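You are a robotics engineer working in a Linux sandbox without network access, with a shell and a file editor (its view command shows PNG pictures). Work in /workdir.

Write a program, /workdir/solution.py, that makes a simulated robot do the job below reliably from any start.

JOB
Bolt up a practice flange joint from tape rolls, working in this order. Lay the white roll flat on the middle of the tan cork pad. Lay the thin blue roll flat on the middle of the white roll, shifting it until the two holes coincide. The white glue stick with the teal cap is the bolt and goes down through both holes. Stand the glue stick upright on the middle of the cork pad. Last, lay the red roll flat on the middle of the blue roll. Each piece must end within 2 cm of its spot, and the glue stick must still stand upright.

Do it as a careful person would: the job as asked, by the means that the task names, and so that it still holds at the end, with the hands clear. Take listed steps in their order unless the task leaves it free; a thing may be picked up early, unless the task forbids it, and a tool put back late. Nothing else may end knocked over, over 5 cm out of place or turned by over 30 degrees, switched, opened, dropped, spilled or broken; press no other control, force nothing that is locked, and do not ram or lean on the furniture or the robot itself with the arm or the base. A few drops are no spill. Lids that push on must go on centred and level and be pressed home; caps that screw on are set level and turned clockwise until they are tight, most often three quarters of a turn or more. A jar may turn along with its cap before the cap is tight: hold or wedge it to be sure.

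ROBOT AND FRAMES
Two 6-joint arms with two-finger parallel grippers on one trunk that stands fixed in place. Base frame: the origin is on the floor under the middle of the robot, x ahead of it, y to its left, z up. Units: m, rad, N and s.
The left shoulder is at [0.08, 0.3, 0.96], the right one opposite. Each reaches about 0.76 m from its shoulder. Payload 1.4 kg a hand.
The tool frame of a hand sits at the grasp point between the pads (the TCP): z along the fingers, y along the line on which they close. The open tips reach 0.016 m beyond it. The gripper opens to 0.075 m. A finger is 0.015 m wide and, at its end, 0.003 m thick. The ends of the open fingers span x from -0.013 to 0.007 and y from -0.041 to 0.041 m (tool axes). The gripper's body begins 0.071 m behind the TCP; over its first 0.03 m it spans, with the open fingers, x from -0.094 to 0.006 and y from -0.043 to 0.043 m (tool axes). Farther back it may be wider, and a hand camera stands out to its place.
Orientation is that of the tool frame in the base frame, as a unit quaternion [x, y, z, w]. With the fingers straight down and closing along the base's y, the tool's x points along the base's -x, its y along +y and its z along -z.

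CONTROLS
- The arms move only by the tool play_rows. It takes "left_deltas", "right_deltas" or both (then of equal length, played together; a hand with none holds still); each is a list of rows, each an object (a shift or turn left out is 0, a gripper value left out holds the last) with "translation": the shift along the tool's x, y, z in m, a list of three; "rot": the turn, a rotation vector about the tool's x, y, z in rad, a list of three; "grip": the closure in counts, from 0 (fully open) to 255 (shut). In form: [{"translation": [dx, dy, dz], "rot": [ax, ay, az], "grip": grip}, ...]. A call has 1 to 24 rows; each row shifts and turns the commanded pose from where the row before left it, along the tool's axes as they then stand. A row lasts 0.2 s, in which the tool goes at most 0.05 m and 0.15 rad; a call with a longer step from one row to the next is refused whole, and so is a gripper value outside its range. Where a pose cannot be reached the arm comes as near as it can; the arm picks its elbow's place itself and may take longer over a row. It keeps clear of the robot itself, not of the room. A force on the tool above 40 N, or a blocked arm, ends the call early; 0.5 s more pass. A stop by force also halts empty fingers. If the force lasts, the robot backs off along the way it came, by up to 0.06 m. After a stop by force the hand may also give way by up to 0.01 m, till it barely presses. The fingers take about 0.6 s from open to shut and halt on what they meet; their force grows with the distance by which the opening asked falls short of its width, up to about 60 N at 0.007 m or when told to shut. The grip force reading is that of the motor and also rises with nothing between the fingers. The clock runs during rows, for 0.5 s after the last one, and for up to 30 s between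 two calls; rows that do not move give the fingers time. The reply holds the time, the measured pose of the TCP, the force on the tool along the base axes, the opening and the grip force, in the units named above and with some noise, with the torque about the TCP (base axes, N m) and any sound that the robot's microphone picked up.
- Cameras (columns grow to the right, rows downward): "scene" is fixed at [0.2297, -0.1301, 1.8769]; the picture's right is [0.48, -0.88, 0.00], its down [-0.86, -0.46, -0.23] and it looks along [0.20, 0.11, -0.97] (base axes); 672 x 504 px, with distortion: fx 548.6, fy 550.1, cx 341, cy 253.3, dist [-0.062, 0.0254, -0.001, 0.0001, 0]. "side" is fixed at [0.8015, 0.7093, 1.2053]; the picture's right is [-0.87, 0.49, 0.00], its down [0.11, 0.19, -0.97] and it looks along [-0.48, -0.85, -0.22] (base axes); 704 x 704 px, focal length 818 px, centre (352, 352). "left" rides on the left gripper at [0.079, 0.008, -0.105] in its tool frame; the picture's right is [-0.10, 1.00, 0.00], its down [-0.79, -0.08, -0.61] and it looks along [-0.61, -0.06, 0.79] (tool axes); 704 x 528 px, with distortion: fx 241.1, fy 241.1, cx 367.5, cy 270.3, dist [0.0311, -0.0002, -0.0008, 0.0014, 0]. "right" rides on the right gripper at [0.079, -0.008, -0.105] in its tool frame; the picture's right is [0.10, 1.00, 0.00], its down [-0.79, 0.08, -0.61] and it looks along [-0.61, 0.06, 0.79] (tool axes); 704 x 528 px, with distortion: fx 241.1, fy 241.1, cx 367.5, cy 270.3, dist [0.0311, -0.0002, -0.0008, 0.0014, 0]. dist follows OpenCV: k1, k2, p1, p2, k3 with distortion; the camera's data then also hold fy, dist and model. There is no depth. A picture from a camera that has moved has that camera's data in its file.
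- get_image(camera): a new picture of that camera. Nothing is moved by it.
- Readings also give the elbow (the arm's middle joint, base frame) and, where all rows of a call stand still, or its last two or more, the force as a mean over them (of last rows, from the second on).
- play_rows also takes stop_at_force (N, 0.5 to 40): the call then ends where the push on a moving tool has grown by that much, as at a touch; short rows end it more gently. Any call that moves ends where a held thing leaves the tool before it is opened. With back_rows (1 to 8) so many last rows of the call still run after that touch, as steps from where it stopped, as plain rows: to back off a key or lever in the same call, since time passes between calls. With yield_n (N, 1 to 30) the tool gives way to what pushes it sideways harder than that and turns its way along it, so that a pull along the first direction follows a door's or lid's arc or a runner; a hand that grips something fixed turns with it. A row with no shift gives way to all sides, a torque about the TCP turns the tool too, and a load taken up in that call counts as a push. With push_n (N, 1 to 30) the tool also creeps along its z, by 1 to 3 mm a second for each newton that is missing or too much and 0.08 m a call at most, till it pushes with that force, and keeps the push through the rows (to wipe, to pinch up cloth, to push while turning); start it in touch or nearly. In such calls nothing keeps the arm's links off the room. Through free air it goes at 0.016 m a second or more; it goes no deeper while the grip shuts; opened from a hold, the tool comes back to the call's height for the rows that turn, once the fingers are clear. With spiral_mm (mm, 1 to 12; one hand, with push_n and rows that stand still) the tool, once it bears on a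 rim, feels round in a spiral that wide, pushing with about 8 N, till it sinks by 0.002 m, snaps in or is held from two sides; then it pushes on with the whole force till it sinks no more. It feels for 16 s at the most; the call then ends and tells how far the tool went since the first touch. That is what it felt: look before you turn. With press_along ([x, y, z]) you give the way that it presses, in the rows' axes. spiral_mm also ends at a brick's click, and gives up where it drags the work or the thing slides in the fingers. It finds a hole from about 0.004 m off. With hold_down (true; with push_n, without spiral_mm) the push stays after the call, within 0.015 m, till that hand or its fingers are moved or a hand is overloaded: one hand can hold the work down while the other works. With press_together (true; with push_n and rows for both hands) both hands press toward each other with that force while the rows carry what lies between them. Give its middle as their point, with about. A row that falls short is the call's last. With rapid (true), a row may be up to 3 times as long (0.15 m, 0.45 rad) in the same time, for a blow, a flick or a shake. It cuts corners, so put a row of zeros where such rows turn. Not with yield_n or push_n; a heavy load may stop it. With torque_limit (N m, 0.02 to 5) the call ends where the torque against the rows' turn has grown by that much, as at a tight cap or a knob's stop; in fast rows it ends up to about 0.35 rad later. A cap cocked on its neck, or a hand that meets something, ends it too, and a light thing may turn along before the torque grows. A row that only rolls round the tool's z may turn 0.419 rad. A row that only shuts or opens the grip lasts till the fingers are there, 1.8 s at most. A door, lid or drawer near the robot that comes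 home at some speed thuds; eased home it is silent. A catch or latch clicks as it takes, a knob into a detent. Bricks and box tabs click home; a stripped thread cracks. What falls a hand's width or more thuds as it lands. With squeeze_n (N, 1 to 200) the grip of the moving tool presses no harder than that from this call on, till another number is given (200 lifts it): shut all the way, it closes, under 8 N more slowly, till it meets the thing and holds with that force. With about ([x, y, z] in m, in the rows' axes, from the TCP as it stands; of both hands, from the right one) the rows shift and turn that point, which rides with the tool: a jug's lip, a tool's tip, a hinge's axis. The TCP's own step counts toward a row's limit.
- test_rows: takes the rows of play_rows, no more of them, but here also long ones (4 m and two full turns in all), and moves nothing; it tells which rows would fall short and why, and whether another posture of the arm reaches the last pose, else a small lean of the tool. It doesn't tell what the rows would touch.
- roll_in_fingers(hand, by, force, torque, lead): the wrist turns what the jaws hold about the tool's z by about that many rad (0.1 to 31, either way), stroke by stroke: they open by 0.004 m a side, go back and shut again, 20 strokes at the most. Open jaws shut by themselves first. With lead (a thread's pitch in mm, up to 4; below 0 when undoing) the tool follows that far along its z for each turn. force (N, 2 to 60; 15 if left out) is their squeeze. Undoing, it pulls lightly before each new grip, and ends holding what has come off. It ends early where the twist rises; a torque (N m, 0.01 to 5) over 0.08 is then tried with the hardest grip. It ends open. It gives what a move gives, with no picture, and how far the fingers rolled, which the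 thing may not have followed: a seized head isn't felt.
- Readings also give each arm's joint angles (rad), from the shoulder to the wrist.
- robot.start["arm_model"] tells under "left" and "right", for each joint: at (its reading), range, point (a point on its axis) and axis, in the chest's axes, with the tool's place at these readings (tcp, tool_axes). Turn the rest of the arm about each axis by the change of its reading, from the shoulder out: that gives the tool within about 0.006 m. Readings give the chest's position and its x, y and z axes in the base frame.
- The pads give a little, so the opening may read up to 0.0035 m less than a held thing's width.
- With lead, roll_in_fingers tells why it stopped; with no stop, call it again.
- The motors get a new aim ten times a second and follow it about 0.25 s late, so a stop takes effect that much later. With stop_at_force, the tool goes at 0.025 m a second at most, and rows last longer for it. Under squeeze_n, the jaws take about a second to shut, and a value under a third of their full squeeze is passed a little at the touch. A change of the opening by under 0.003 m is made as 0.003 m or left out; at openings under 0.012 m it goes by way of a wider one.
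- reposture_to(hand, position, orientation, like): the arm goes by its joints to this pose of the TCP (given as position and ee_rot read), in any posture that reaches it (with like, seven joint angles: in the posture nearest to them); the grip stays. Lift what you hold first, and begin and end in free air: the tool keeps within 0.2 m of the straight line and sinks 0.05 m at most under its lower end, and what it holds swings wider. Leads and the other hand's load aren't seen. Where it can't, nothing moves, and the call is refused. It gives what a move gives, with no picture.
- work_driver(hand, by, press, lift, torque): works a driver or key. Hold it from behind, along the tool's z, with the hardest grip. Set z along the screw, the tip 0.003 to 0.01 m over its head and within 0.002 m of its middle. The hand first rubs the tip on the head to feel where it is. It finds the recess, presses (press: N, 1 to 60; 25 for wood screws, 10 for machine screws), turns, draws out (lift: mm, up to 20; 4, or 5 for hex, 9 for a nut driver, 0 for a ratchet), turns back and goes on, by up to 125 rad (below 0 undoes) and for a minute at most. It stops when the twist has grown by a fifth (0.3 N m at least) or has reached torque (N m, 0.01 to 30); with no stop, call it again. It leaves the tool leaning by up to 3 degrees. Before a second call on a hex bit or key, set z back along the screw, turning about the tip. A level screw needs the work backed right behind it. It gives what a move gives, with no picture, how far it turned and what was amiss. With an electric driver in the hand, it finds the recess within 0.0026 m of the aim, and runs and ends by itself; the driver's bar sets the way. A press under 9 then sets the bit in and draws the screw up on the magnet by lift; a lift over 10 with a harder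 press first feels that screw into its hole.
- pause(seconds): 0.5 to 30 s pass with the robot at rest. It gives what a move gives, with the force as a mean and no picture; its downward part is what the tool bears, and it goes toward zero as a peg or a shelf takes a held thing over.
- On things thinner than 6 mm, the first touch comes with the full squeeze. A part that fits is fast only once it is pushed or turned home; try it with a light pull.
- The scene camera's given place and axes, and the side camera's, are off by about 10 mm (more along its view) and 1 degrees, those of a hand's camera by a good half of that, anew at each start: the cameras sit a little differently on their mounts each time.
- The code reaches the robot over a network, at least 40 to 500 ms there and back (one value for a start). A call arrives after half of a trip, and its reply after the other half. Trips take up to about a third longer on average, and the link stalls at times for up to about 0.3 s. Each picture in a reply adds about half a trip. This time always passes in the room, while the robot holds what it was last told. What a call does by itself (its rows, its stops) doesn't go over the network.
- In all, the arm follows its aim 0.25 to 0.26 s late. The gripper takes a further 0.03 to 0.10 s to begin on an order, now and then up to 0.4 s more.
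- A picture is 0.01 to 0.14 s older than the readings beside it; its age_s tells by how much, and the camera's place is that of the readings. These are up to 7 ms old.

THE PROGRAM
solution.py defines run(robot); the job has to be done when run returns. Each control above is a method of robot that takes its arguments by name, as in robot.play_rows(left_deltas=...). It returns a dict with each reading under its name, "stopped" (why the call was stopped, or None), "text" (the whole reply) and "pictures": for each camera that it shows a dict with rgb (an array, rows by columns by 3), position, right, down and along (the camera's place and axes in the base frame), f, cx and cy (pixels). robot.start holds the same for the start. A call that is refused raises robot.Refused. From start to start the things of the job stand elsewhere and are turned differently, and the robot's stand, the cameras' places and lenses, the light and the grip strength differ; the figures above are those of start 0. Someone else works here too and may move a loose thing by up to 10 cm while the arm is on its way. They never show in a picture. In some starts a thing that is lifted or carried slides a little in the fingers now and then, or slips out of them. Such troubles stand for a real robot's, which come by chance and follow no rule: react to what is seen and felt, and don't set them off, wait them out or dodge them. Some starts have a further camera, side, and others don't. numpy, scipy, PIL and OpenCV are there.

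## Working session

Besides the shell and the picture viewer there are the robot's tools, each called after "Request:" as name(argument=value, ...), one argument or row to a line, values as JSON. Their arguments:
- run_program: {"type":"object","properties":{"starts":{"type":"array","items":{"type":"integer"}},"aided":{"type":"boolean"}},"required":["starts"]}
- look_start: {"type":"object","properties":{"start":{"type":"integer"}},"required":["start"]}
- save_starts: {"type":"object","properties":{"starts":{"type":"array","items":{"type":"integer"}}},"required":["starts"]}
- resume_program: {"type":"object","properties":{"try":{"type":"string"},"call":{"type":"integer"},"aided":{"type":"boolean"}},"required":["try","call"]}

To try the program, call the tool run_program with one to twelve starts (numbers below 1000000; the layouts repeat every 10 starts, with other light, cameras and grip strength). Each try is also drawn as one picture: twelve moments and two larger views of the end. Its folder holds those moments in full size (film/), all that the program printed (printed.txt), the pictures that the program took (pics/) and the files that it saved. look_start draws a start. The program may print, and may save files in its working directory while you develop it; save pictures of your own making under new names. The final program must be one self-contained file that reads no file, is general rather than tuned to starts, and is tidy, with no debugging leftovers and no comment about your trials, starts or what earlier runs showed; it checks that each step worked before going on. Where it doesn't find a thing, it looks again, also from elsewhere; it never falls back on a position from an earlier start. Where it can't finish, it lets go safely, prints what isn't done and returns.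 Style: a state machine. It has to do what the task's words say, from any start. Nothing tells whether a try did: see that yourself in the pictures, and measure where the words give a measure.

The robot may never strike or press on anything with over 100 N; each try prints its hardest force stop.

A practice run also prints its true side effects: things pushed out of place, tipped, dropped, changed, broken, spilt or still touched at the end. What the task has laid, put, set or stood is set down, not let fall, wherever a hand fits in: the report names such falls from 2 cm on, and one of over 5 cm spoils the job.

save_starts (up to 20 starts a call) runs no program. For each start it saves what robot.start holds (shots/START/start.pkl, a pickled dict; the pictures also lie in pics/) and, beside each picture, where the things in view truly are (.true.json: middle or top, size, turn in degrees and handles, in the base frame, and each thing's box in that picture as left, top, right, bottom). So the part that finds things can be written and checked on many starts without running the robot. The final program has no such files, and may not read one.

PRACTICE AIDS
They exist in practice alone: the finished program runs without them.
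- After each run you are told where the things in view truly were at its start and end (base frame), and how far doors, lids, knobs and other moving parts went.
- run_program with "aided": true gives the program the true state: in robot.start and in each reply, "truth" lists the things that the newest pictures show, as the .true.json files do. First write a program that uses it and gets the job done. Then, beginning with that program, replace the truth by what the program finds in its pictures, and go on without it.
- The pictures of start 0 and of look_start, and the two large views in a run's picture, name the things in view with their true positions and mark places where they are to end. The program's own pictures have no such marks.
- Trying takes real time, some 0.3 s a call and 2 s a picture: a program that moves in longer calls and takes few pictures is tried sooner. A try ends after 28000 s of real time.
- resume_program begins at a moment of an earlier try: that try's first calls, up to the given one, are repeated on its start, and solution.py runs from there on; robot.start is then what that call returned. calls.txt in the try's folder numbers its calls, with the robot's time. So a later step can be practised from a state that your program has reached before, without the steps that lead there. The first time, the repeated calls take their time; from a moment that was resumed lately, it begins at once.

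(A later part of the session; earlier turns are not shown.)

```bash
mkdir -p /workdir/dev && cd /workdir/dev && cat > kin.py <<'EOF'
import numpy as np, pickle
from scipy.spatial.transform import Rotation as Rot
def rodr(a,t):
    K=np.array([[0,-a[2],a[1]],[a[2],0,-a[0]],[-a[1],a[0],0]])
    return np.eye(3)+np.sin(t)*K+(1-np.cos(t))*K@K
class Arm:
    def __init__(s,m,chest):
        s.idx=[i for i in range(7) if np.linalg.norm(m['axis'][i])>.5]
        s.at=np.array(m['at'])[s.idx]; s.rng=np.array(m['range'])[s.idx]
        s.pt=np.array(m['point'])[s.idx]+chest; s.ax=np.array(m['axis'])[s.idx]; s.ax/=np.linalg.norm(s.ax,axis=1)[:,None]
        s.tcp=np.array(m['tcp'])+chest; s.R0=Rot.from_matrix(np.array(m['tool_axes']).T).as_matrix()
    def fk(s,q):
        R=np.eye(3);t=np.zeros(3);P=[];A=[]
        for p,a,d in zip(s.pt,s.ax,q-s.at):
            P.append(R@p+t);A.append(R@a)
            r=rodr(a,d); t=t+R@(p-r@p); R=R@r
        return R@s.tcp+t,R@s.R0,np.array(P),np.array(A)
    def ik(s,p,R,q=None,it=60):
        q=s.at.copy() if q is None else q.copy()
        for i in range(it):
            pp,RR,P,A=s.fk(q)
            e=np.r_[p-pp,0.2*Rot.from_matrix(R@RR.T).as_rotvec()]
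            if np.linalg.norm(e)<2e-4: return q,True
            J=np.r_[np.cross(A,pp-P).T,0.2*A.T]
            dq=J.T@np.linalg.solve(J@J.T+1e-5*np.eye(6),e)
            dq*=min(1,0.4/np.abs(dq).max())
            q=np.clip(q+dq,s.rng[:,0],s.rng[:,1])
        return q,False
def tool(psi,th):
    z=np.array([np.sin(th)*np.cos(psi),np.sin(th)*np.sin(psi),-np.cos(th)])
    y=np.array([-np.sin(psi),np.cos(psi),0])
    return np.c_[np.cross(y,z),y,z]
d=pickle.load(open('/workdir/shots/0/start.pkl','rb'))
L=Arm(d['arm_model']['left'],np.array([0,0,.96]));Rr=Arm(d['arm_model']['right'],np.array([0,0,.96]))
EOF
cat > t1.py <<'EOF'
from kin import *
# max ring-centre distance from the joint 1 axis, for heading (relative to radial) and tilt
for z in (0.935,1.05):
  print('z',z)
  ths=[-75,-60,-45,-30,-15,0,15,30,40,45,50,55,60,70]
  print('psi  ',' '.join(f'{t:6d}' for t in ths))
  for psi in (0,15,30,45,60,75,90,105,120,135,150):
    row=[]
    for th in ths:
        R=tool(np.radians(psi),np.radians(th)); best=0
        q=None
        for r in np.arange(0.35,0.8,0.01):
            p=np.array([0.06+r,0.3,z])+0.046*R[:,1]
            qq,ok=L.ik(p,R,q,30)
            if ok: best=r;q=qq
            elif best: break
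        row.append(best)
    print(f'{psi:4d} ',' '.join(f'{t:6.2f}' for t in row))
EOF
time python3 t1.py
```

```text
z 0.935
psi      -75    -60    -45    -30    -15      0     15     30     40     45     50     55     60     70
   0    0.00   0.00   0.00   0.00   0.00   0.42   0.50   0.57   0.62   0.64   0.66   0.68   0.70   0.73
  15    0.00   0.00   0.00   0.00   0.00   0.44   0.51   0.58   0.63   0.65   0.67   0.69   0.71   0.74
  30    0.00   0.00   0.00   0.00   0.35   0.45   0.52   0.58   0.63   0.65   0.67   0.68   0.70   0.73
  45    0.00   0.00   0.00   0.00   0.38   0.47   0.53   0.58   0.61   0.63   0.65   0.67   0.68   0.71
  60    0.00   0.00   0.00   0.00   0.42   0.48   0.53   0.57   0.59   0.60   0.62   0.63   0.64   0.67
  75    0.00   0.00   0.00   0.42   0.47   0.50   0.52   0.54   0.56   0.56   0.57   0.57   0.57   0.58
  90    0.00   0.40   0.47   0.50   0.51   0.51   0.51   0.50   0.48   0.47   0.45   0.41   0.00   0.00
 105    0.58   0.59   0.58   0.57   0.55   0.52   0.49   0.43   0.00   0.00   0.00   0.00   0.00   0.00
 120    0.43   0.57   0.64   0.61   0.58   0.50   0.00   0.00   0.00   0.00   0.00   0.00   0.00   0.00
 135    0.00   0.00   0.00   0.00   0.00   0.00   0.00   0.00   0.00   0.00   0.00   0.00   0.00   0.00
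 150    0.00   0.00   0.00   0.00   0.00   0.00   0.00   0.00   0.00   0.00   0.00   0.00   0.00   0.00
z 1.05
psi      -75    -60    -45    -30    -15      0     15     30     40     45     50     55     60     70
   0    0.00   0.00   0.00   0.00   0.00   0.00   0.40   0.50   0.55   0.58   0.60   0.63   0.65   0.69
  15    0.00   0.00   0.00   0.00   0.00   0.00   0.41   0.51   0.56   0.59   0.61   0.64   0.66   0.70
  30    0.00   0.00   0.00   0.00   0.00   0.00   0.42   0.51   0.56   0.59   0.61   0.63   0.65   0.70
  45    0.00   0.00   0.00   0.00   0.00   0.00   0.41   0.51   0.55   0.57   0.59   0.61   0.63   0.67
  60    0.00   0.00   0.00   0.00   0.00   0.00   0.39   0.48   0.52   0.54   0.55   0.57   0.58   0.62
  75    0.00   0.00   0.00   0.00   0.00   0.00   0.00   0.39   0.41   0.42   0.43   0.42   0.00   0.00
  90    0.00   0.00   0.00   0.00   0.00   0.00   0.00   0.00   0.00   0.00   0.00   0.00   0.00   0.00
 105    0.00   0.50   0.48   0.44   0.37   0.00   0.00   0.00   0.00   0.00   0.00   0.00   0.00   0.00
 120    0.43   0.57   0.59   0.54   0.46   0.00   0.00   0.00   0.00   0.00   0.00   0.00   0.00   0.00
 135    0.00   0.00   0.00   0.00   0.00   0.00   0.00   0.00   0.00   0.00   0.00   0.00   0.00   0.00
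 150    0.00   0.00   0.00   0.00   0.00   0.00   0.00   0.00   0.00   0.00   0.00   0.00   0.00   0.00
real	0m56.901s
user	0m56.802s
sys	0m0.101s
```

```bash
cd /workdir; python3 -c "
import cv2, numpy as np
ims=[cv2.imread(f'shots/{i}/pics/000_side.png') for i in (1,2,3,4,5,6)]
ims=[cv2.resize(i,(600,600)) for i in ims]
cv2.imwrite(f'm_side.png',np.vstack([np.hstack(ims[:3]),np.hstack(ims[3:])]))
"
```

```text
(no output)
```

View /workdir/m_side.png

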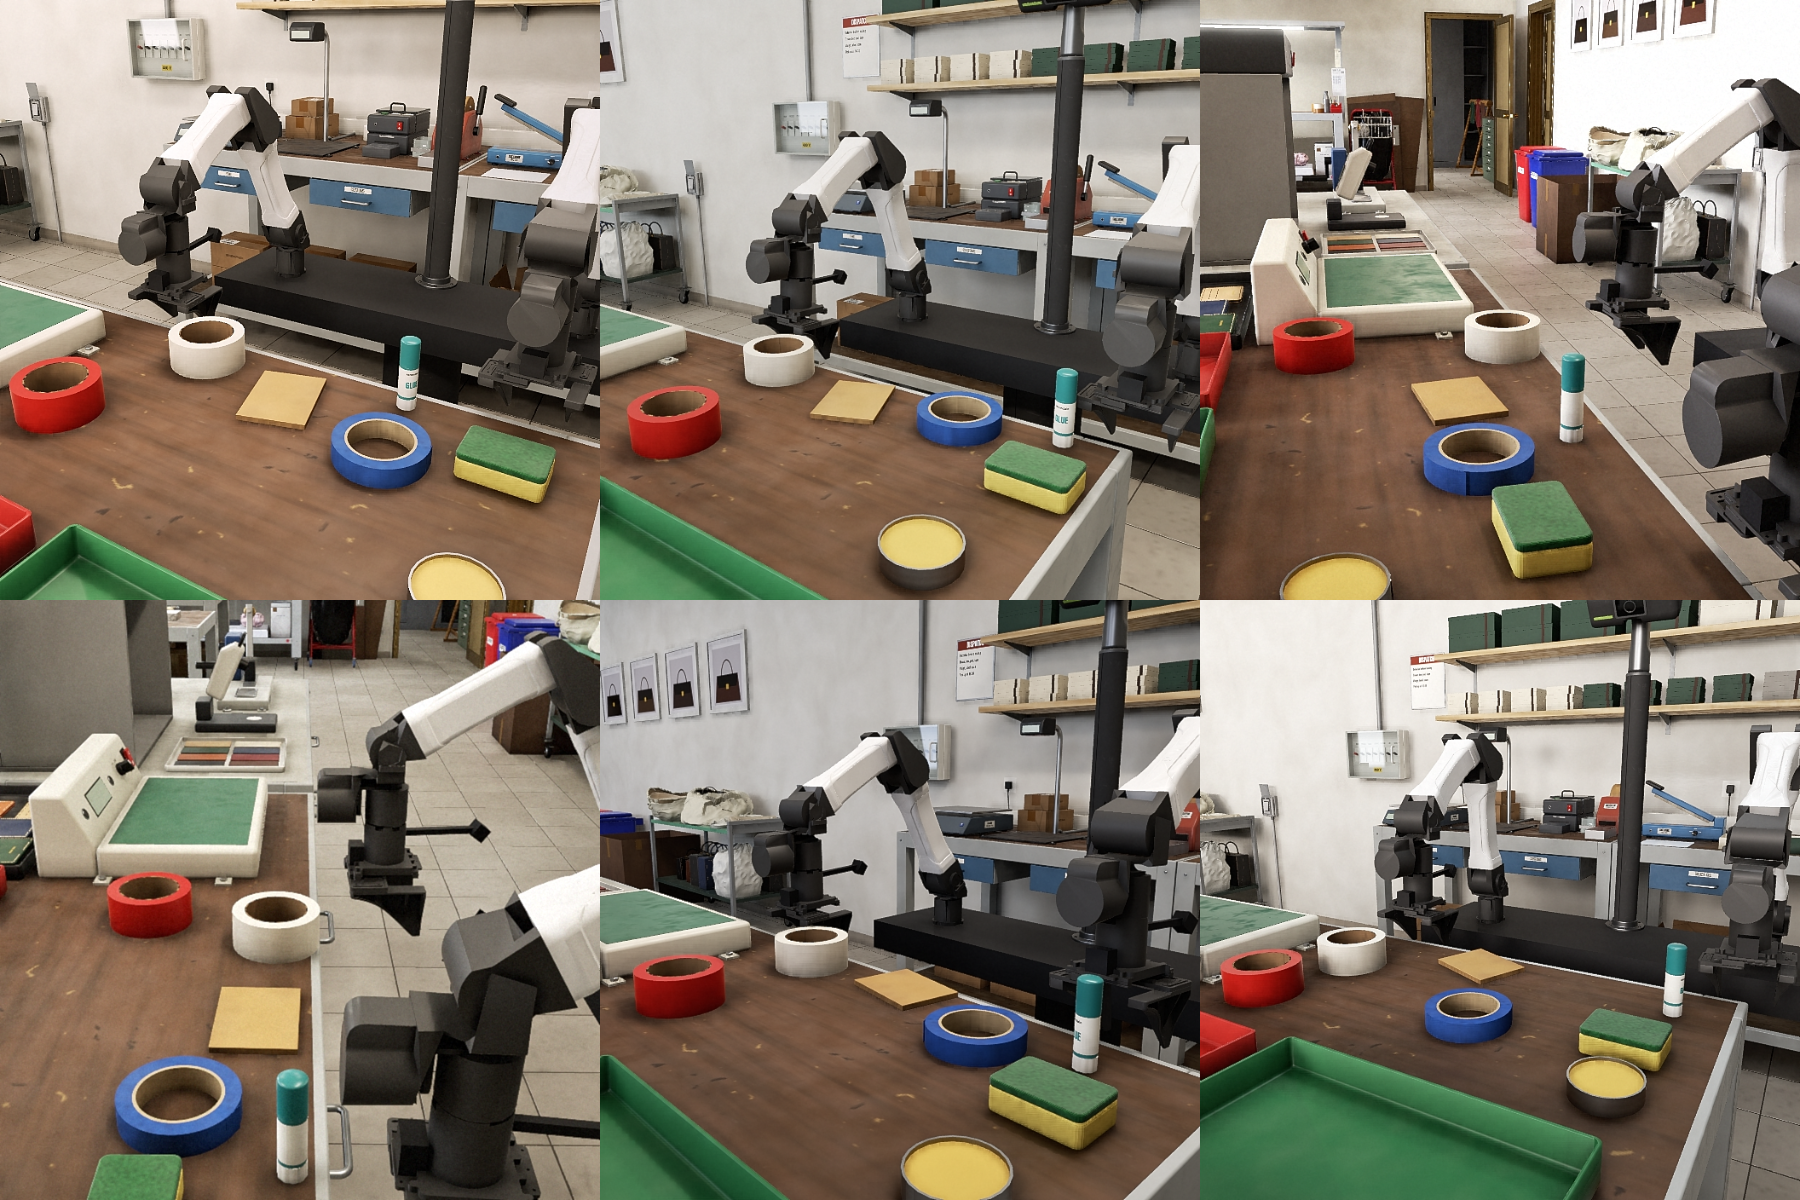

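```bash
cd /workdir && cat > dev/base.py <<'EOF'
import numpy as np, pickle, cv2
from scipy.spatial.transform import Rotation as Rot
np.set_printoptions(precision=4,suppress=True,linewidth=160)
def tool(psi,th,roll=0):
    z=np.array([np.sin(th)*np.cos(psi),np.sin(th)*np.sin(psi),-np.cos(th)])
    y=np.array([-np.sin(psi),np.cos(psi),0])
    return np.c_[np.cross(y,z),y,z]@Rot.from_rotvec([0,0,roll]).as_matrix()
LOG=[]
class H:
    def __init__(s,robot,n):
        s.r=robot;s.n=n;s.last=robot.start;s.p,s.R=s.pose();s.grip=0
    def pose(s):
        return np.array(s.last[s.n+'_position']),Rot.from_quat(s.last[s.n+'_ee_rot']).as_matrix()
    def go(s,p=None,R=None,grip=None,v=0.03,w=0.12,hold=0,tag='',**kw):
        p=s.p if p is None else np.array(p,float);R=s.R if R is None else R
        if grip is not None:s.grip=grip
        rv=Rot.from_matrix(s.R.T@R).as_rotvec()
        n=int(max(1,np.ceil(np.linalg.norm(p-s.p)/v),np.ceil(np.linalg.norm(rv)/w)))
        rows=[];Rk=s.R
        for i in range(n):
            rows.append(dict(translation=(Rk.T@(p-s.p)/n).tolist(),rot=(rv/n).tolist(),grip=int(s.grip)))
            Rk=Rk@Rot.from_rotvec(rv/n).as_matrix()
        rows+=[dict(grip=int(s.grip))]*hold
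        for i in range(0,len(rows),24):
            s.last=s.r.play_rows(**{s.n+'_deltas':rows[i:i+24]},**kw)
        s.p,s.R=p,R
        s.show(tag)
    def show(s,tag=''):
        pm,Rm=s.pose();l=s.last
        print(f"{tag:8s} t={l['clock']:.1f} cmd",s.p,'err mm',((pm-s.p)*1e3).round(1),'deg',np.degrees(Rot.from_matrix(Rm@s.R.T).as_rotvec()).round(1),'F',l[s.n+'_wrist_force'],'w',l[s.n+'_width'],l[s.n+'_gripper_force'],l['stopped'] or '')
    def pic(s,cam=None,tag=''):
        cam=cam or s.n
        r=s.r.get_image(camera=cam)
        LOG.append(dict(tag=tag,cam=cam,reply=r,last={k:v for k,v in s.last.items() if k!='pictures'}))
        return r
def things(reply):
    t=reply['truth']; t=t['things'] if isinstance(t,dict) else t
    rolls=sorted([o for o in t if o['name']=='parcel tape roll'],key=lambda o:o['centre'][0])
    d={'white':rolls[0],'red':rolls[-1]}
    for o in t:
        for k,n in (('blue','masking tape'),('pad','cork pad'),('glue','glue stick')):
            if o['name']==n:d[k]=o
    return {k:np.array(v['centre']) for k,v in d.items()}
def save():
    pickle.dump(LOG,open('log.pkl','wb'))
EOF
cat > dev/e1.py <<'EOF'
def run(robot):
    T=things(robot.start); print(T)
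    h=H(robot,'right')
    h.go(h.p+[-0.03,0,0.12],tag='up')
    print(h.last['text']); print(h.last.keys(), h.last['pictures'].keys())
    c=T['white']; psi=np.arctan2(c[1]+0.3,c[0]-0.06)
    R=tool(psi,np.radians(50))
    g=np.r_[c[:2],0.941]-0.046*R[:,1]
    h.go(g+[0,0,0.14],R,tag='high',hold=2)
    r=h.pic(tag='high'); print(r['text'],r.keys())
    h.pic('scene');h.pic('side')
    h.go(g+[0,0,0.07],tag='hover',grip=100);h.pic(tag='hover')
    h.go(g+[0,0,0.04],tag='low');h.pic(tag='low')
    h.go(g,tag='down',v=0.01);h.pic(tag='down');h.pic('side')
    h.go(grip=255,tag='grip');h.pic(tag='grip')
    h.go(g+[0,0,0.05],tag='lift',v=0.015);h.pic(tag='lift');h.pic('side')
    c=T['pad']; psi=np.arctan2(c[1]+0.3,c[0]-0.06)-0.2
    R=tool(psi,np.radians(50))
    g=np.r_[c[:2],0.949]-0.046*R[:,1]
    h.go(g+[0,0,0.04],R,tag='over');h.pic(tag='over');h.pic('scene');h.pic('side')
    for k in range(6):
        h.go(h.p-[0,0,0.008],tag='dn',v=0.004)
    h.pic(tag='set')
    h.go(grip=100,tag='open');h.pic(tag='open')
    h.go(g+[0,0,0.05],tag='up',v=0.015);h.pic(tag='up');h.pic('scene')
    save()
EOF
cat dev/base.py dev/e1.py > solution.py
```

```text
(no output)
```

Request:
run_program(
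  starts=[1],
  aided=true,
)

```text
start 1: the program ran to its end; ended at 24 s after 33 calls; force stops 0; side effects: none; picture: runs/002_start1/film.png
truly, at the start (base frame, m): parcel tape roll middle [0.551, -0.145, 0.924], turned 171.0 degrees; cork pad middle [0.59, 0.01, 0.904], turned -165.0 degrees; masking tape middle [0.639, 0.17, 0.912], turned -163.0 degrees; glue stick middle [0.52, 0.155, 0.948], turned 139.0 degrees; parcel tape roll middle [0.754, -0.226, 0.924], turned 150.0 degrees; wax sponge middle [0.599, 0.3, 0.916]; care cards drawer middle [0.642, -0.46, 0.755], slid to 0.0 (shut 0.0, open 0.32); swing tags drawer middle [0.642, 0.08, 0.755], slid to 0.0 (shut 0.0, open 0.32); open wax tin middle [0.8, 0.31, 0.908], turned -180.0 degrees
truly, at the end (base frame, m): parcel tape roll middle [0.601, 0.01, 0.932], turned 171.0 degrees; cork pad middle [0.591, 0.011, 0.904], turned -165.0 degrees; masking tape middle [0.639, 0.17, 0.912], turned -163.0 degrees; glue stick middle [0.52, 0.155, 0.948], turned 139.0 degrees; parcel tape roll middle [0.754, -0.226, 0.924], turned 150.0 degrees; wax sponge middle [0.599, 0.3, 0.916]; swing tags drawer middle [0.642, 0.08, 0.755], slid to 0.0 (shut 0.0, open 0.32); open wax tin middle [0.8, 0.31, 0.908], turned -180.0 degrees
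truly, parts that move: care cards drawer slides from 0 (shut) to 320 (open) mm: 0 at the start, 0 to 0 on the way, 0 at the end; swing tags drawer slides from 0 (shut) to 320 (open) mm: 0 at the start, 0 to 0 on the way, 0 at the end
l's z of: [2.094, -2.094]
chest position: [0.0001, -0.0001, 0.9601]
chest axes: [[1.0, 0.0, 0.0], [0.0, 1.0, 0.0], [0.0, 0.0, 1.0]]
dict_keys(['stopped', 'text', 'clock', 'left_position', 'left_ee_rot', 'left_wrist_force', 'left_torque', 'left_width', 'left_gripper_force', 'left_joint angles', 'left_elbow', 'right_position', 'right_ee_rot', 'right_wrist_force', 'right_torque', 'right_width', 'right_gripper_force', 'right_joint angles', 'right_elbow', "right joints allow a turn about the tool's z of", 'chest position', 'chest axes', 'truth', 'pictures']) dict_keys([])
high     t=4.2 cmd [ 0.5648 -0.1889  1.081 ] err mm [-2.4 -0.2  3.7] deg [ 0.2 -0.1 -0.4] F [-1.7, 0.4, -0.9] w 0.075 0.1 
taken dict_keys(['stopped', 'text', 'taken', 'truth', 'pictures'])
hover    t=5.7 cmd [ 0.5648 -0.1889  1.011 ] err mm [ 1.9 -0.4 -4.4] deg [-0.2  0.7 -0.4] F [10.4, 1.0, 2.4] w 0.046 0.1 
low      t=6.6 cmd [ 0.5648 -0.1889  0.981 ] err mm [ 1.4 -0.   1.9] deg [-0.2  0.1 -0.3] F [5.4, 0.2, 2.3] w 0.046 0.0 
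down     t=8.3 cmd [ 0.5648 -0.1889  0.941 ] err mm [ 0.6 -0.7  6.2] deg [ 0.1 -0.6 -0.3] F [3.0, 1.0, 2.6] w 0.046 0.1 
grip     t=9.5 cmd [ 0.5648 -0.1889  0.941 ] err mm [ 0.8 -0.1  6.2] deg [ 0.3 -0.7 -0.2] F [0.3, 0.4, 3.2] w 0.0185 51.1 
lift     t=11.0 cmd [ 0.5648 -0.1889  0.991 ] err mm [ -5.5  -0.6 -20.9] deg [-0.6  2.9 -0.1] F [-1.8, -0.4, -4.5] w 0.0177 51.1 
over     t=13.0 cmd [ 0.6049 -0.0335  0.989 ] err mm [-3.1 -4.3 -6.8] deg [-0.8  1.2  0.3] F [-11.0, -6.8, -5.8] w 0.0177 50.7 
dn       t=14.5 cmd [ 0.6049 -0.0335  0.981 ] err mm [-2.5 -3.2 -3.1] deg [-0.9  1.2  0.3] F [2.3, 0.5, 0.6] w 0.0177 51.1 
dn       t=15.7 cmd [ 0.6049 -0.0335  0.973 ] err mm [-3.4 -3.3 -7.3] deg [-1.1  1.7  0.3] F [2.7, 1.4, 1.0] w 0.0177 51.1 
dn       t=16.9 cmd [ 0.6049 -0.0335  0.965 ] err mm [ 0.3 -0.7 -3.2] deg [-0.3  0.7  0.3] F [-0.8, -1.5, 0.5] w 0.0177 51.4 
dn       t=18.1 cmd [ 0.6049 -0.0335  0.957 ] err mm [2.  0.4 4.4] deg [0.3 0.  0.1] F [6.3, 3.2, 3.5] w 0.0177 51.0 
dn       t=19.2 cmd [ 0.6049 -0.0335  0.949 ] err mm [ 3.6  2.6 12.2] deg [ 1.1 -0.9  0.1] F [5.5, 3.5, 3.9] w 0.0177 51.1 
dn       t=20.4 cmd [ 0.6049 -0.0335  0.941 ] err mm [ 5.3  4.  20. ] deg [ 1.8 -1.8  0.4] F [5.7, 3.2, 5.4] w 0.0177 51.1 
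open     t=21.9 cmd [ 0.6049 -0.0335  0.941 ] err mm [ 5.6  3.9 20.8] deg [ 2.  -1.8  0.4] F [2.1, -0.2, 1.8] w 0.0457 0.1 
up       t=23.4 cmd [ 0.6049 -0.0335  0.999 ] err mm [-0.1 -1.   6.4] deg [ 0.5 -0.3 -0.1] F [-11.2, -6.0, -4.4] w 0.0457 0.2
```

```bash
cd /workdir; ls runs/002_start1 runs/002_start1/pics | tr '\n' ' '; head -c 1200 runs/002_start1/printed.txt; head -8 runs/002_start1/calls.txt; cat > dev/mont.py <<'EOF'
import sys,cv2,numpy as np
def mont(ims,cols,w):
    h=int(w*0.75); out=[]
    for im in ims:
        s=min(w/im.shape[1],h/im.shape[0]); r=cv2.resize(im,None,fx=s,fy=s,interpolation=cv2.INTER_AREA)
        c=np.zeros((h,w,3),np.uint8); c[:r.shape[0],:r.shape[1]]=r[:h,:w]; out.append(c)
    while len(out)%cols: out.append(np.zeros((h,w,3),np.uint8))
    return np.vstack([np.hstack(out[i:i+cols]) for i in range(0,len(out),cols)])
if __name__=='__main__':
    ims=[]
    for f in sys.argv[4:]:
        im=cv2.imread(f); cv2.putText(im,f.split('/')[-1][:-4],(5,25),0,0.8,(0,255,255),2); ims.append(im)
    cv2.imwrite(sys.argv[1],mont(ims,int(sys.argv[2]),int(sys.argv[3])))
EOF
python3 dev/mont.py m.png 3 560 runs/002_start1/pics/*right.png
```

```text
runs/002_start1: calls.txt film film.png log.pkl pics printed.txt solution.py  runs/002_start1/pics: 000_left.json 000_left.png 000_right.json 000_right.png 000_scene.json 000_scene.png 000_side.json 000_side.png 003_right.json 003_right.png 004_scene.json 004_scene.png 005_side.json 005_side.png 007_right.json 007_right.png 009_right.json 009_right.png 011_right.json 011_right.png 012_side.json 012_side.png 015_right.json 015_right.png 017_right.json 017_right.png 018_side.json 018_side.png 020_right.json 020_right.png 021_scene.json 021_scene.png 022_side.json 022_side.png 030_right.json 030_right.png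 032_right.json 032_right.png 034_right.json 034_right.png 035_scene.json 035_scene.png {'white': array([ 0.551, -0.145,  0.924]), 'red': array([ 0.754, -0.226,  0.924]), 'pad': array([0.59 , 0.01 , 0.904]), 'blue': array([0.639, 0.17 , 0.912]), 'glue': array([0.52 , 0.155, 0.948])}
up       t=1.6 cmd [ 0.3677 -0.3001  1.0042] err mm [-1.3  0.2 -4.5] deg [-0.1  0.9  0.1] F [-2.0, -0.1, -2.2] w 0.075 0.0 
clock: 1.6
left_position: [0.3973, 0.2997, 0.8859]
left_ee_rot: [0.005, 1.0, 0.004, 0.001]
left_wrist_force: [1.2, -0.1, 0.7]
left_torque: [0.01, 0.01, 0.0]
left_width: 0.075
left_gripper_force: 0.0
left_joint angles: [0.005, 0.466, 0.0, 1.627, 1.049, 1.58, -0.005]
left_elbow: [0.199, 0.2991, 1.196]
right_position: [0.3664, -0.2999, 0.9997]
right_ee_rot: [-0.005, 1.0, -0.004, -0.006]
right_wrist_force: [-2.0, -0.1, -2.2]
right_torque: [0.0, -0.06, 0.0]
right_width: 0.075
right_gripper_force: 0.0
right_joint angles: [0.005, 0.319, 0.0, 1.377, 1.457, 1.578, -0.005]
right_elbow: [0.163, -0.299, 1.211]
right joints allow a turn about the tool's z of: [2.094, -2.094]
chest position: [0.0001, -0.0001, 0.9601]
chest axes: [[1.0, 0.0, 0.0], [0.0, 1.0, 0.0], [0.0, 0.0, 1.0]]
dict_keys(['stopped', 'text', 'clock', 'left_position', 'left_ee_rot', 'left_wrist_force', 'left_torque1 1.6 s play_rows
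2 4.2 s play_rows
3 4.3 s get_image
4 4.4 s get_image
5 4.5 s get_image
6 5.7 s play_rows
7 5.8 s get_image
8 6.6 s play_rows
```

View /workdir/m.png

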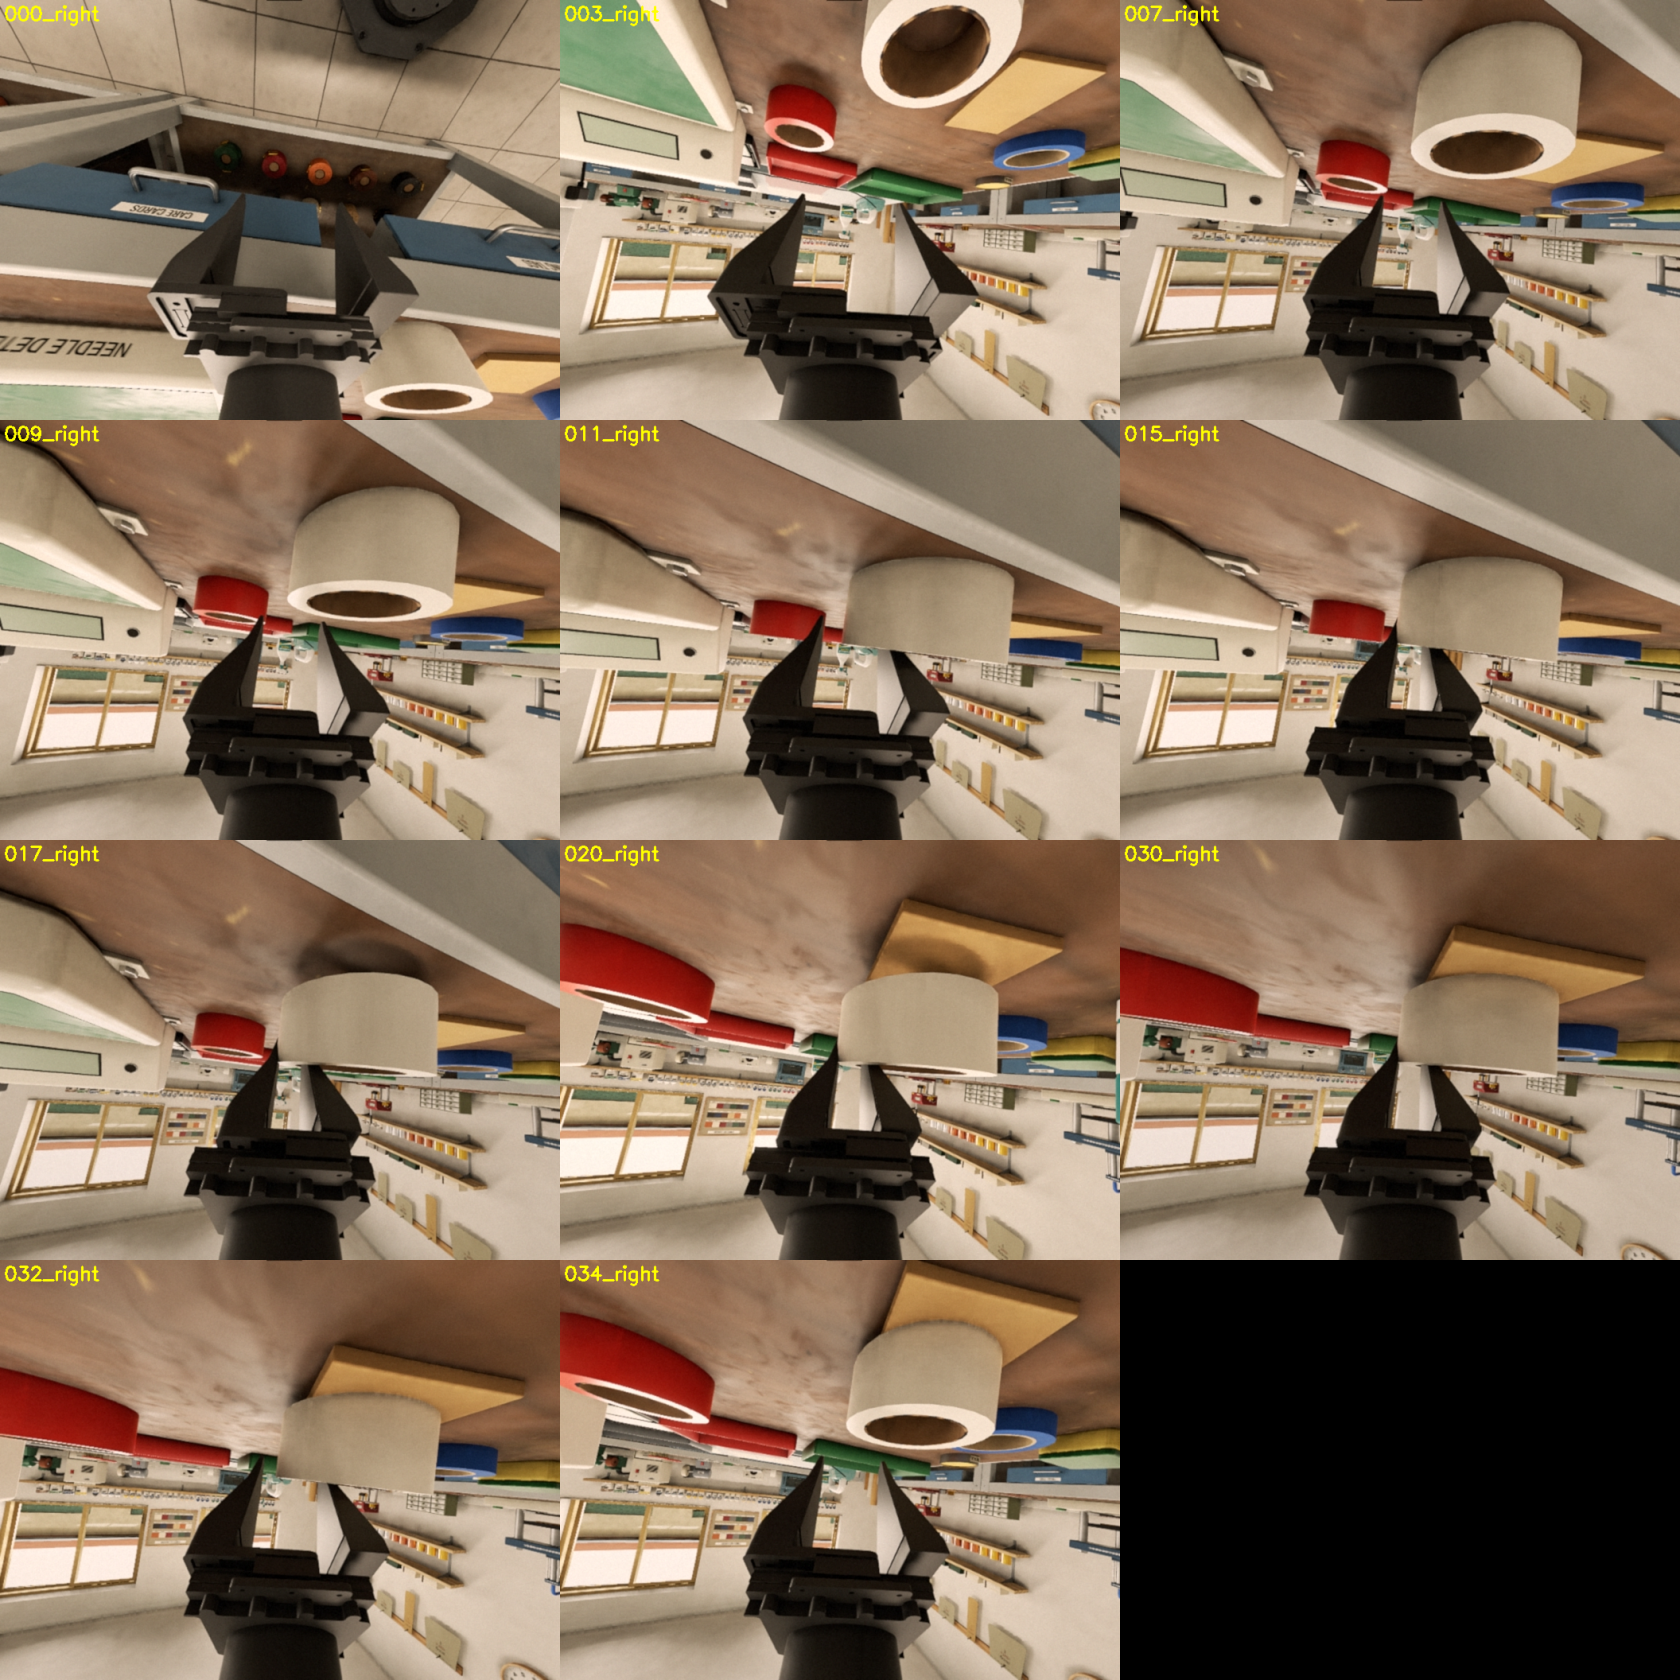

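```bash
cd /workdir; python3 -c "
import cv2,numpy as np
a=cv2.imread('runs/002_start1/pics/018_side.png')[120:480,100:460]
b=cv2.imread('runs/002_start1/pics/022_side.png')[150:510,100:460]
c=cv2.imread('runs/002_start1/pics/021_scene.png')[60:360,200:500]
d=cv2.imread('runs/002_start1/pics/003_right.png')[200:528,170:560]
d=(255*(d/255.)**0.55).astype(np.uint8)
f=lambda x:cv2.resize(x,(720,720),interpolation=cv2.INTER_CUBIC)
cv2.imwrite('m.png',np.vstack([np.hstack([f(a),f(b)]),np.hstack([f(c),f(d)])]))
"
```

```text
(no output)
```

View /workdir/m.png

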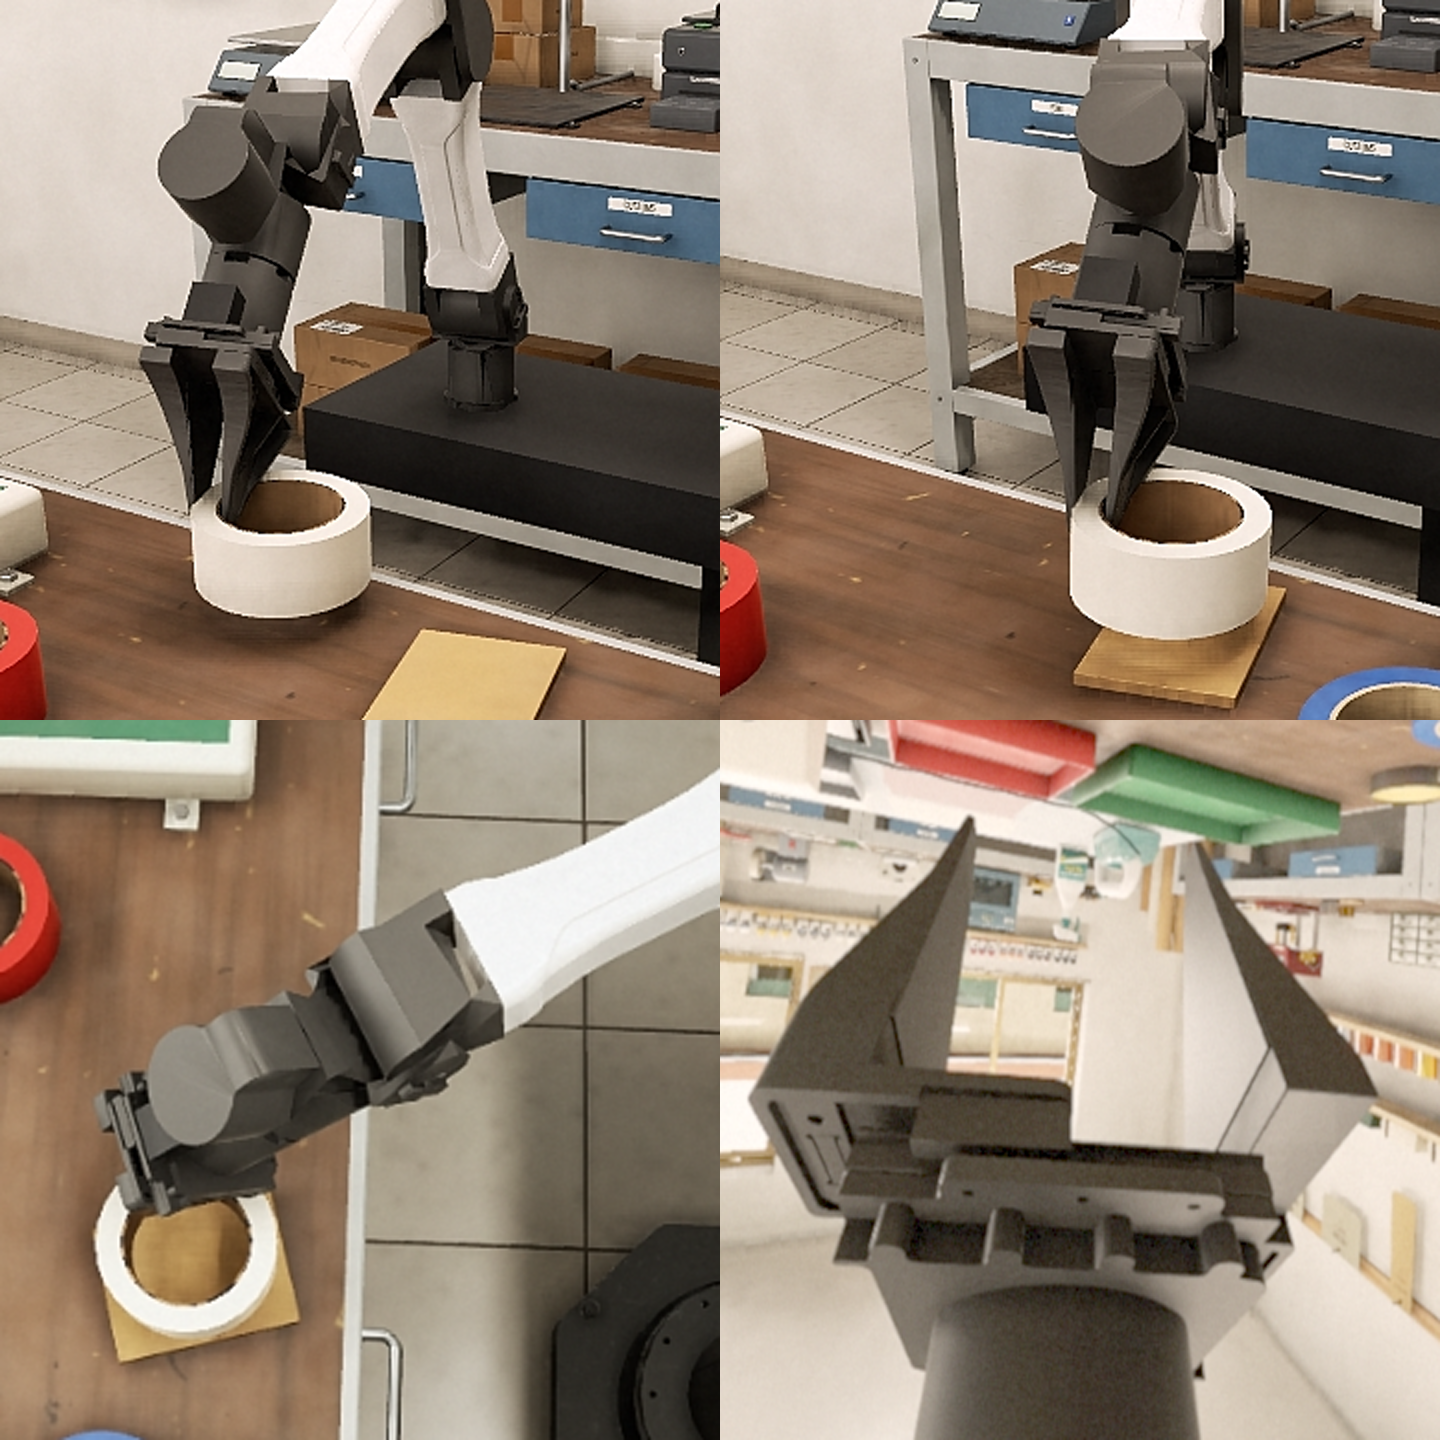

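```bash
cd /workdir && cat > dev/e2.py <<'EOF'
def run(robot):
    T=things(robot.start); print(T)
    h=H(robot,'right')
    h.go(h.p+[-0.03,0,0.12],tag='up')
    h.pic(tag='cal0')
    h.go(grip=128,tag='half');h.pic(tag='cal1')
    h.go(grip=255,tag='shut');h.pic(tag='cal2')
    c=T['red']; psi=np.arctan2(c[1]+0.3,c[0]-0.06); u=np.array([np.cos(psi),np.sin(psi),0])
    R=tool(psi,np.radians(64),-np.pi/2)
    tip=np.r_[c[:2],0.942]-0.024*u
    g=tip-0.016*R[:,2]
    h.go(g+[0,0,0.11]-0.06*u,R,tag='high',hold=2,v=0.025)
    h.pic(tag='high')
    h.go(g+[0,0,0.03],tag='hover',v=0.015);h.pic(tag='hover');h.pic('side')
    print(h.last['right_joint angles'])
    h.go(g+[0,0,-0.012],tag='down',v=0.008);h.pic(tag='down');h.pic('side')
    for k in range(3):
        h.go(h.p-0.023*u,tag='drag',v=0.006)
        print(things(h.pic(tag='drag'))['red'])
    h.pic('side')
    h.go(h.p+[0,0,0.07],tag='up',v=0.015);h.pic(tag='up');h.pic('scene')
    save()
EOF
cat dev/base.py dev/e2.py > solution.py
```

```text
(no output)
```

Request:
run_program(
  starts=[7,3],
  aided=true,
)

```text
start 7: the program ran to its end; ended at 19 s after 24 calls; force stops 0; side effects: none; picture: runs/003_start7/film.png
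truly, at the start (base frame, m): parcel tape roll middle [0.533, -0.199, 0.924], turned -6.0 degrees; cork pad middle [0.562, -0.018, 0.904], turned 175.0 degrees; masking tape middle [0.693, 0.178, 0.912], turned 84.0 degrees; glue stick middle [0.525, 0.192, 0.948], turned -176.0 degrees; parcel tape roll middle [0.802, -0.106, 0.924], turned -127.0 degrees; wax sponge middle [0.658, 0.3, 0.916]; care cards drawer middle [0.642, -0.46, 0.755], slid to 0.0 (shut 0.0, open 0.32); swing tags drawer middle [0.642, 0.08, 0.755], slid to 0.0 (shut 0.0, open 0.32); open wax tin middle [0.8, 0.31, 0.908], turned -180.0 degrees
truly, at the end (base frame, m): parcel tape roll middle [0.533, -0.199, 0.924], turned -6.0 degrees; cork pad middle [0.562, -0.018, 0.904], turned 175.0 degrees; masking tape middle [0.693, 0.178, 0.912], turned 84.0 degrees; glue stick middle [0.525, 0.192, 0.948], turned -176.0 degrees; parcel tape roll middle [0.744, -0.122, 0.924], turned -119.0 degrees; wax sponge middle [0.658, 0.3, 0.916]; swing tags drawer middle [0.642, 0.08, 0.755], slid to 0.0 (shut 0.0, open 0.32); reject tray middle [1.03, -0.17, 0.92], turned -90.0 degrees; billfold wallet middle [0.98, -0.39, 0.914], turned -89.0 degrees; open wax tin middle [0.8, 0.31, 0.908], turned -180.0 degrees; care cards drawer middle [0.642, -0.46, 0.755], slid to 0.0 (shut 0.0, open 0.32)
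truly, parts that move: care cards drawer slides from 0 (shut) to 320 (open) mm: 0 at the start, 0 to 0 on the way, 0 at the end; swing tags drawer slides from 0 (shut) to 320 (open) mm: 0 at the start, 0 to 0 on the way, 0 at the end
{'white': array([ 0.533, -0.199,  0.924]), 'red': array([ 0.802, -0.106,  0.924]), 'pad': array([ 0.562, -0.018,  0.904]), 'blue': array([0.693, 0.178, 0.912]), 'glue': array([0.525, 0.192, 0.948])}
up       t=1.6 cmd [ 0.3676 -0.3029  1.0054] err mm [ 0.5 -0.3 -6.1] deg [ 0.1  0.8 -0. ] F [0.3, 0.8, -1.1] w 0.075 0.1 
half     t=2.7 cmd [ 0.3676 -0.3029  1.0054] err mm [ 0.2  0.2 -5.8] deg [ 0.1  0.9 -0. ] F [0.4, 0.4, -1.8] w 0.037 0.1 
shut     t=3.7 cmd [ 0.3676 -0.3029  1.0054] err mm [ 0.4  0.3 -4.9] deg [ 0.1  0.8 -0. ] F [0.4, -1.3, -1.1] w 0.0 40.8 
high     t=8.4 cmd [ 0.7068 -0.1309  1.059 ] err mm [-4.1  1.   1.4] deg [ 0.   0.2 -0.2] F [-7.0, -1.4, -1.8] w 0.0 41.1 
hover    t=10.4 cmd [ 0.7649 -0.1157  0.979 ] err mm [-2.1  2.7  6.5] deg [ 0.4 -0.4 -0.2] F [-9.6, -3.1, -1.0] w 0.0 41.0 
[0.337, 1.15, 0.0, 0.578, 0.29, 1.646, -1.532]
down     t=12.4 cmd [ 0.7649 -0.1157  0.937 ] err mm [-0.4  3.1 14.1] deg [ 0.5 -1.3 -0.2] F [3.6, 1.5, 1.9] w 0.0 41.0 
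drag     t=13.9 cmd [ 0.7426 -0.1215  0.937 ] err mm [ 5.2  3.6 13.9] deg [ 0.7 -2.7  0.1] F [8.8, 4.3, 1.0] w 0.0 41.4 
[ 0.787 -0.111  0.924]
drag     t=15.4 cmd [ 0.7204 -0.1273  0.937 ] err mm [ 6.9  2.8 13.9] deg [ 0.8 -2.9 -0. ] F [8.4, 2.8, 0.1] w 0.0 41.5 
[ 0.768 -0.117  0.924]
drag     t=16.8 cmd [ 0.6981 -0.1332  0.937 ] err mm [ 6.4  1.8 13.8] deg [ 0.7 -2.7  0.1] F [7.5, 3.1, 1.2] w 0.0 40.8 
[ 0.747 -0.121  0.924]
up       t=18.6 cmd [ 0.6981 -0.1332  1.007 ] err mm [ -0.1  -0.5 -10.7] deg [-0.4  0.6  0.2] F [2.9, 1.6, -1.7] w 0.0 40.9

start 3: the program ran to its end; ended at 27 s after 24 calls; force stops 0; side effects: none; picture: runs/003_start3/film.png
truly, at the start (base frame, m): parcel tape roll middle [0.547, -0.286, 0.924], turned -84.0 degrees; cork pad middle [0.644, -0.109, 0.904], turned -84.0 degrees; masking tape middle [0.653, 0.066, 0.912], turned 155.0 degrees; glue stick middle [0.54, 0.02, 0.948], turned 16.0 degrees; parcel tape roll middle [0.815, -0.302, 0.924], turned -142.0 degrees; wax sponge middle [0.63, 0.211, 0.916]; swing tags drawer middle [0.642, 0.03, 0.755], slid to 0.0 (shut 0.0, open 0.32); open wax tin middle [0.8, 0.26, 0.908], turned -180.0 degrees; care cards drawer middle [0.642, -0.51, 0.755], slid to 0.0 (shut 0.0, open 0.32)
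truly, at the end (base frame, m): parcel tape roll middle [0.547, -0.286, 0.924], turned -84.0 degrees; cork pad middle [0.644, -0.109, 0.904], turned -84.0 degrees; masking tape middle [0.653, 0.066, 0.912], turned 155.0 degrees; glue stick middle [0.54, 0.02, 0.948], turned 16.0 degrees; parcel tape roll middle [0.799, -0.301, 0.924], turned -139.0 degrees; wax sponge middle [0.63, 0.211, 0.916]; billfold wallet middle [0.98, -0.44, 0.914], turned -89.0 degrees; care cards drawer middle [0.642, -0.51, 0.755], slid to 0.0 (shut 0.0, open 0.32); reject tray middle [1.03, -0.22, 0.92], turned -90.0 degrees; sensitivity dial middle [0.82, -0.665, 0.995], turned to -0.0 degrees (shut 0.0, open 70.0); swing tags drawer middle [0.642, 0.03, 0.755], slid to 0.0 (shut 0.0, open 0.32); open wax tin middle [0.8, 0.26, 0.908], turned -180.0 degrees; billfold wallet middle [1.08, -0.44, 0.914], turned -92.0 degrees; passport cover middle [1.03, -0.57, 0.909], turned -178.0 degrees; unchecked goods tray middle [1.03, -0.58, 0.912], turned -90.0 degrees
truly, parts that move: swing tags drawer slides from 0 (shut) to 320 (open) mm: 0 at the start, 0 to 0 on the way, 0 at the end; care cards drawer slides from 0 (shut) to 320 (open) mm: 0 at the start, 0 to 0 on the way, 0 at the end; sensitivity dial turns from 0 (shut) to 70 (open) degrees: -0 at the start, -0 to -0 on the way, -0 at the end; needle detector switch turns from -7 (shut) to 7 (open) degrees: -7 at the start, -7 to -7 on the way, -7 at the end
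{'white': array([ 0.547, -0.286,  0.924]), 'red': array([ 0.815, -0.302,  0.924]), 'pad': array([ 0.644, -0.109,  0.904]), 'blue': array([0.653, 0.066, 0.912]), 'glue': array([0.54 , 0.02 , 0.948])}
up       t=1.7 cmd [ 0.2728 -0.3005  1.0044] err mm [ 0.3  0.2 -3.7] deg [-0.   0.6  0.1] F [-0.8, -0.3, -3.3] w 0.0749 0.0 
half     t=3.4 cmd [ 0.2728 -0.3005  1.0044] err mm [ 0.2 -0.2 -3.5] deg [-0.   0.6 -0. ] F [-0.8, 0.8, -2.6] w 0.0369 0.0 
shut     t=5.3 cmd [ 0.2728 -0.3005  1.0044] err mm [ 0.3  0.  -3.5] deg [-0.1  0.6 -0. ] F [0.0, -0.7, -2.5] w 0.0 41.5 
high     t=10.6 cmd [ 0.7166 -0.3017  1.059 ] err mm [-4.6 -0.3  1.5] deg [-0.1  0.5 -0.4] F [-8.3, 0.2, -1.4] w 0.0 41.5 
hover    t=13.3 cmd [ 0.7766 -0.3019  0.979 ] err mm [-3.3  1.7  1.4] deg [-0.   0.7 -0.4] F [-9.9, -0.3, -1.3] w 0.0 41.0 
[0.08, 1.049, 0.0, 0.775, 0.216, 1.651, -1.531]
down     t=16.2 cmd [ 0.7766 -0.3019  0.937 ] err mm [ 0.2  0.8 12.4] deg [ 0.2 -0.6 -0.4] F [0.7, 0.1, 2.9] w 0.0 41.3 
drag     t=18.7 cmd [ 0.7536 -0.3018  0.937 ] err mm [3.6 0.  5.8] deg [ 0.  -1.5 -0.4] F [8.5, 1.3, 0.9] w 0.0 41.5 
[ 0.805 -0.301  0.924]
drag     t=20.8 cmd [ 0.7306 -0.3018  0.937 ] err mm [ 2.1 -1.3 -1. ] deg [-0.1 -0.4 -0.2] F [9.6, 0.3, -0.8] w 0.0 41.6 
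[ 0.799 -0.301  0.924]
drag     t=22.9 cmd [ 0.7076 -0.3017  0.937 ] err mm [ 0.8 -2.  -8.5] deg [-0.1  1.  -0.1] F [10.4, 0.0, -2.7] w 0.0 41.7 
[ 0.799 -0.301  0.924]
up       t=25.6 cmd [ 0.7076 -0.3017  1.007 ] err mm [ -0.7  -1.5 -11.5] deg [-0.1  1.  -0.1] F [0.2, 0.0, -2.5] w 0.0 41.8
```

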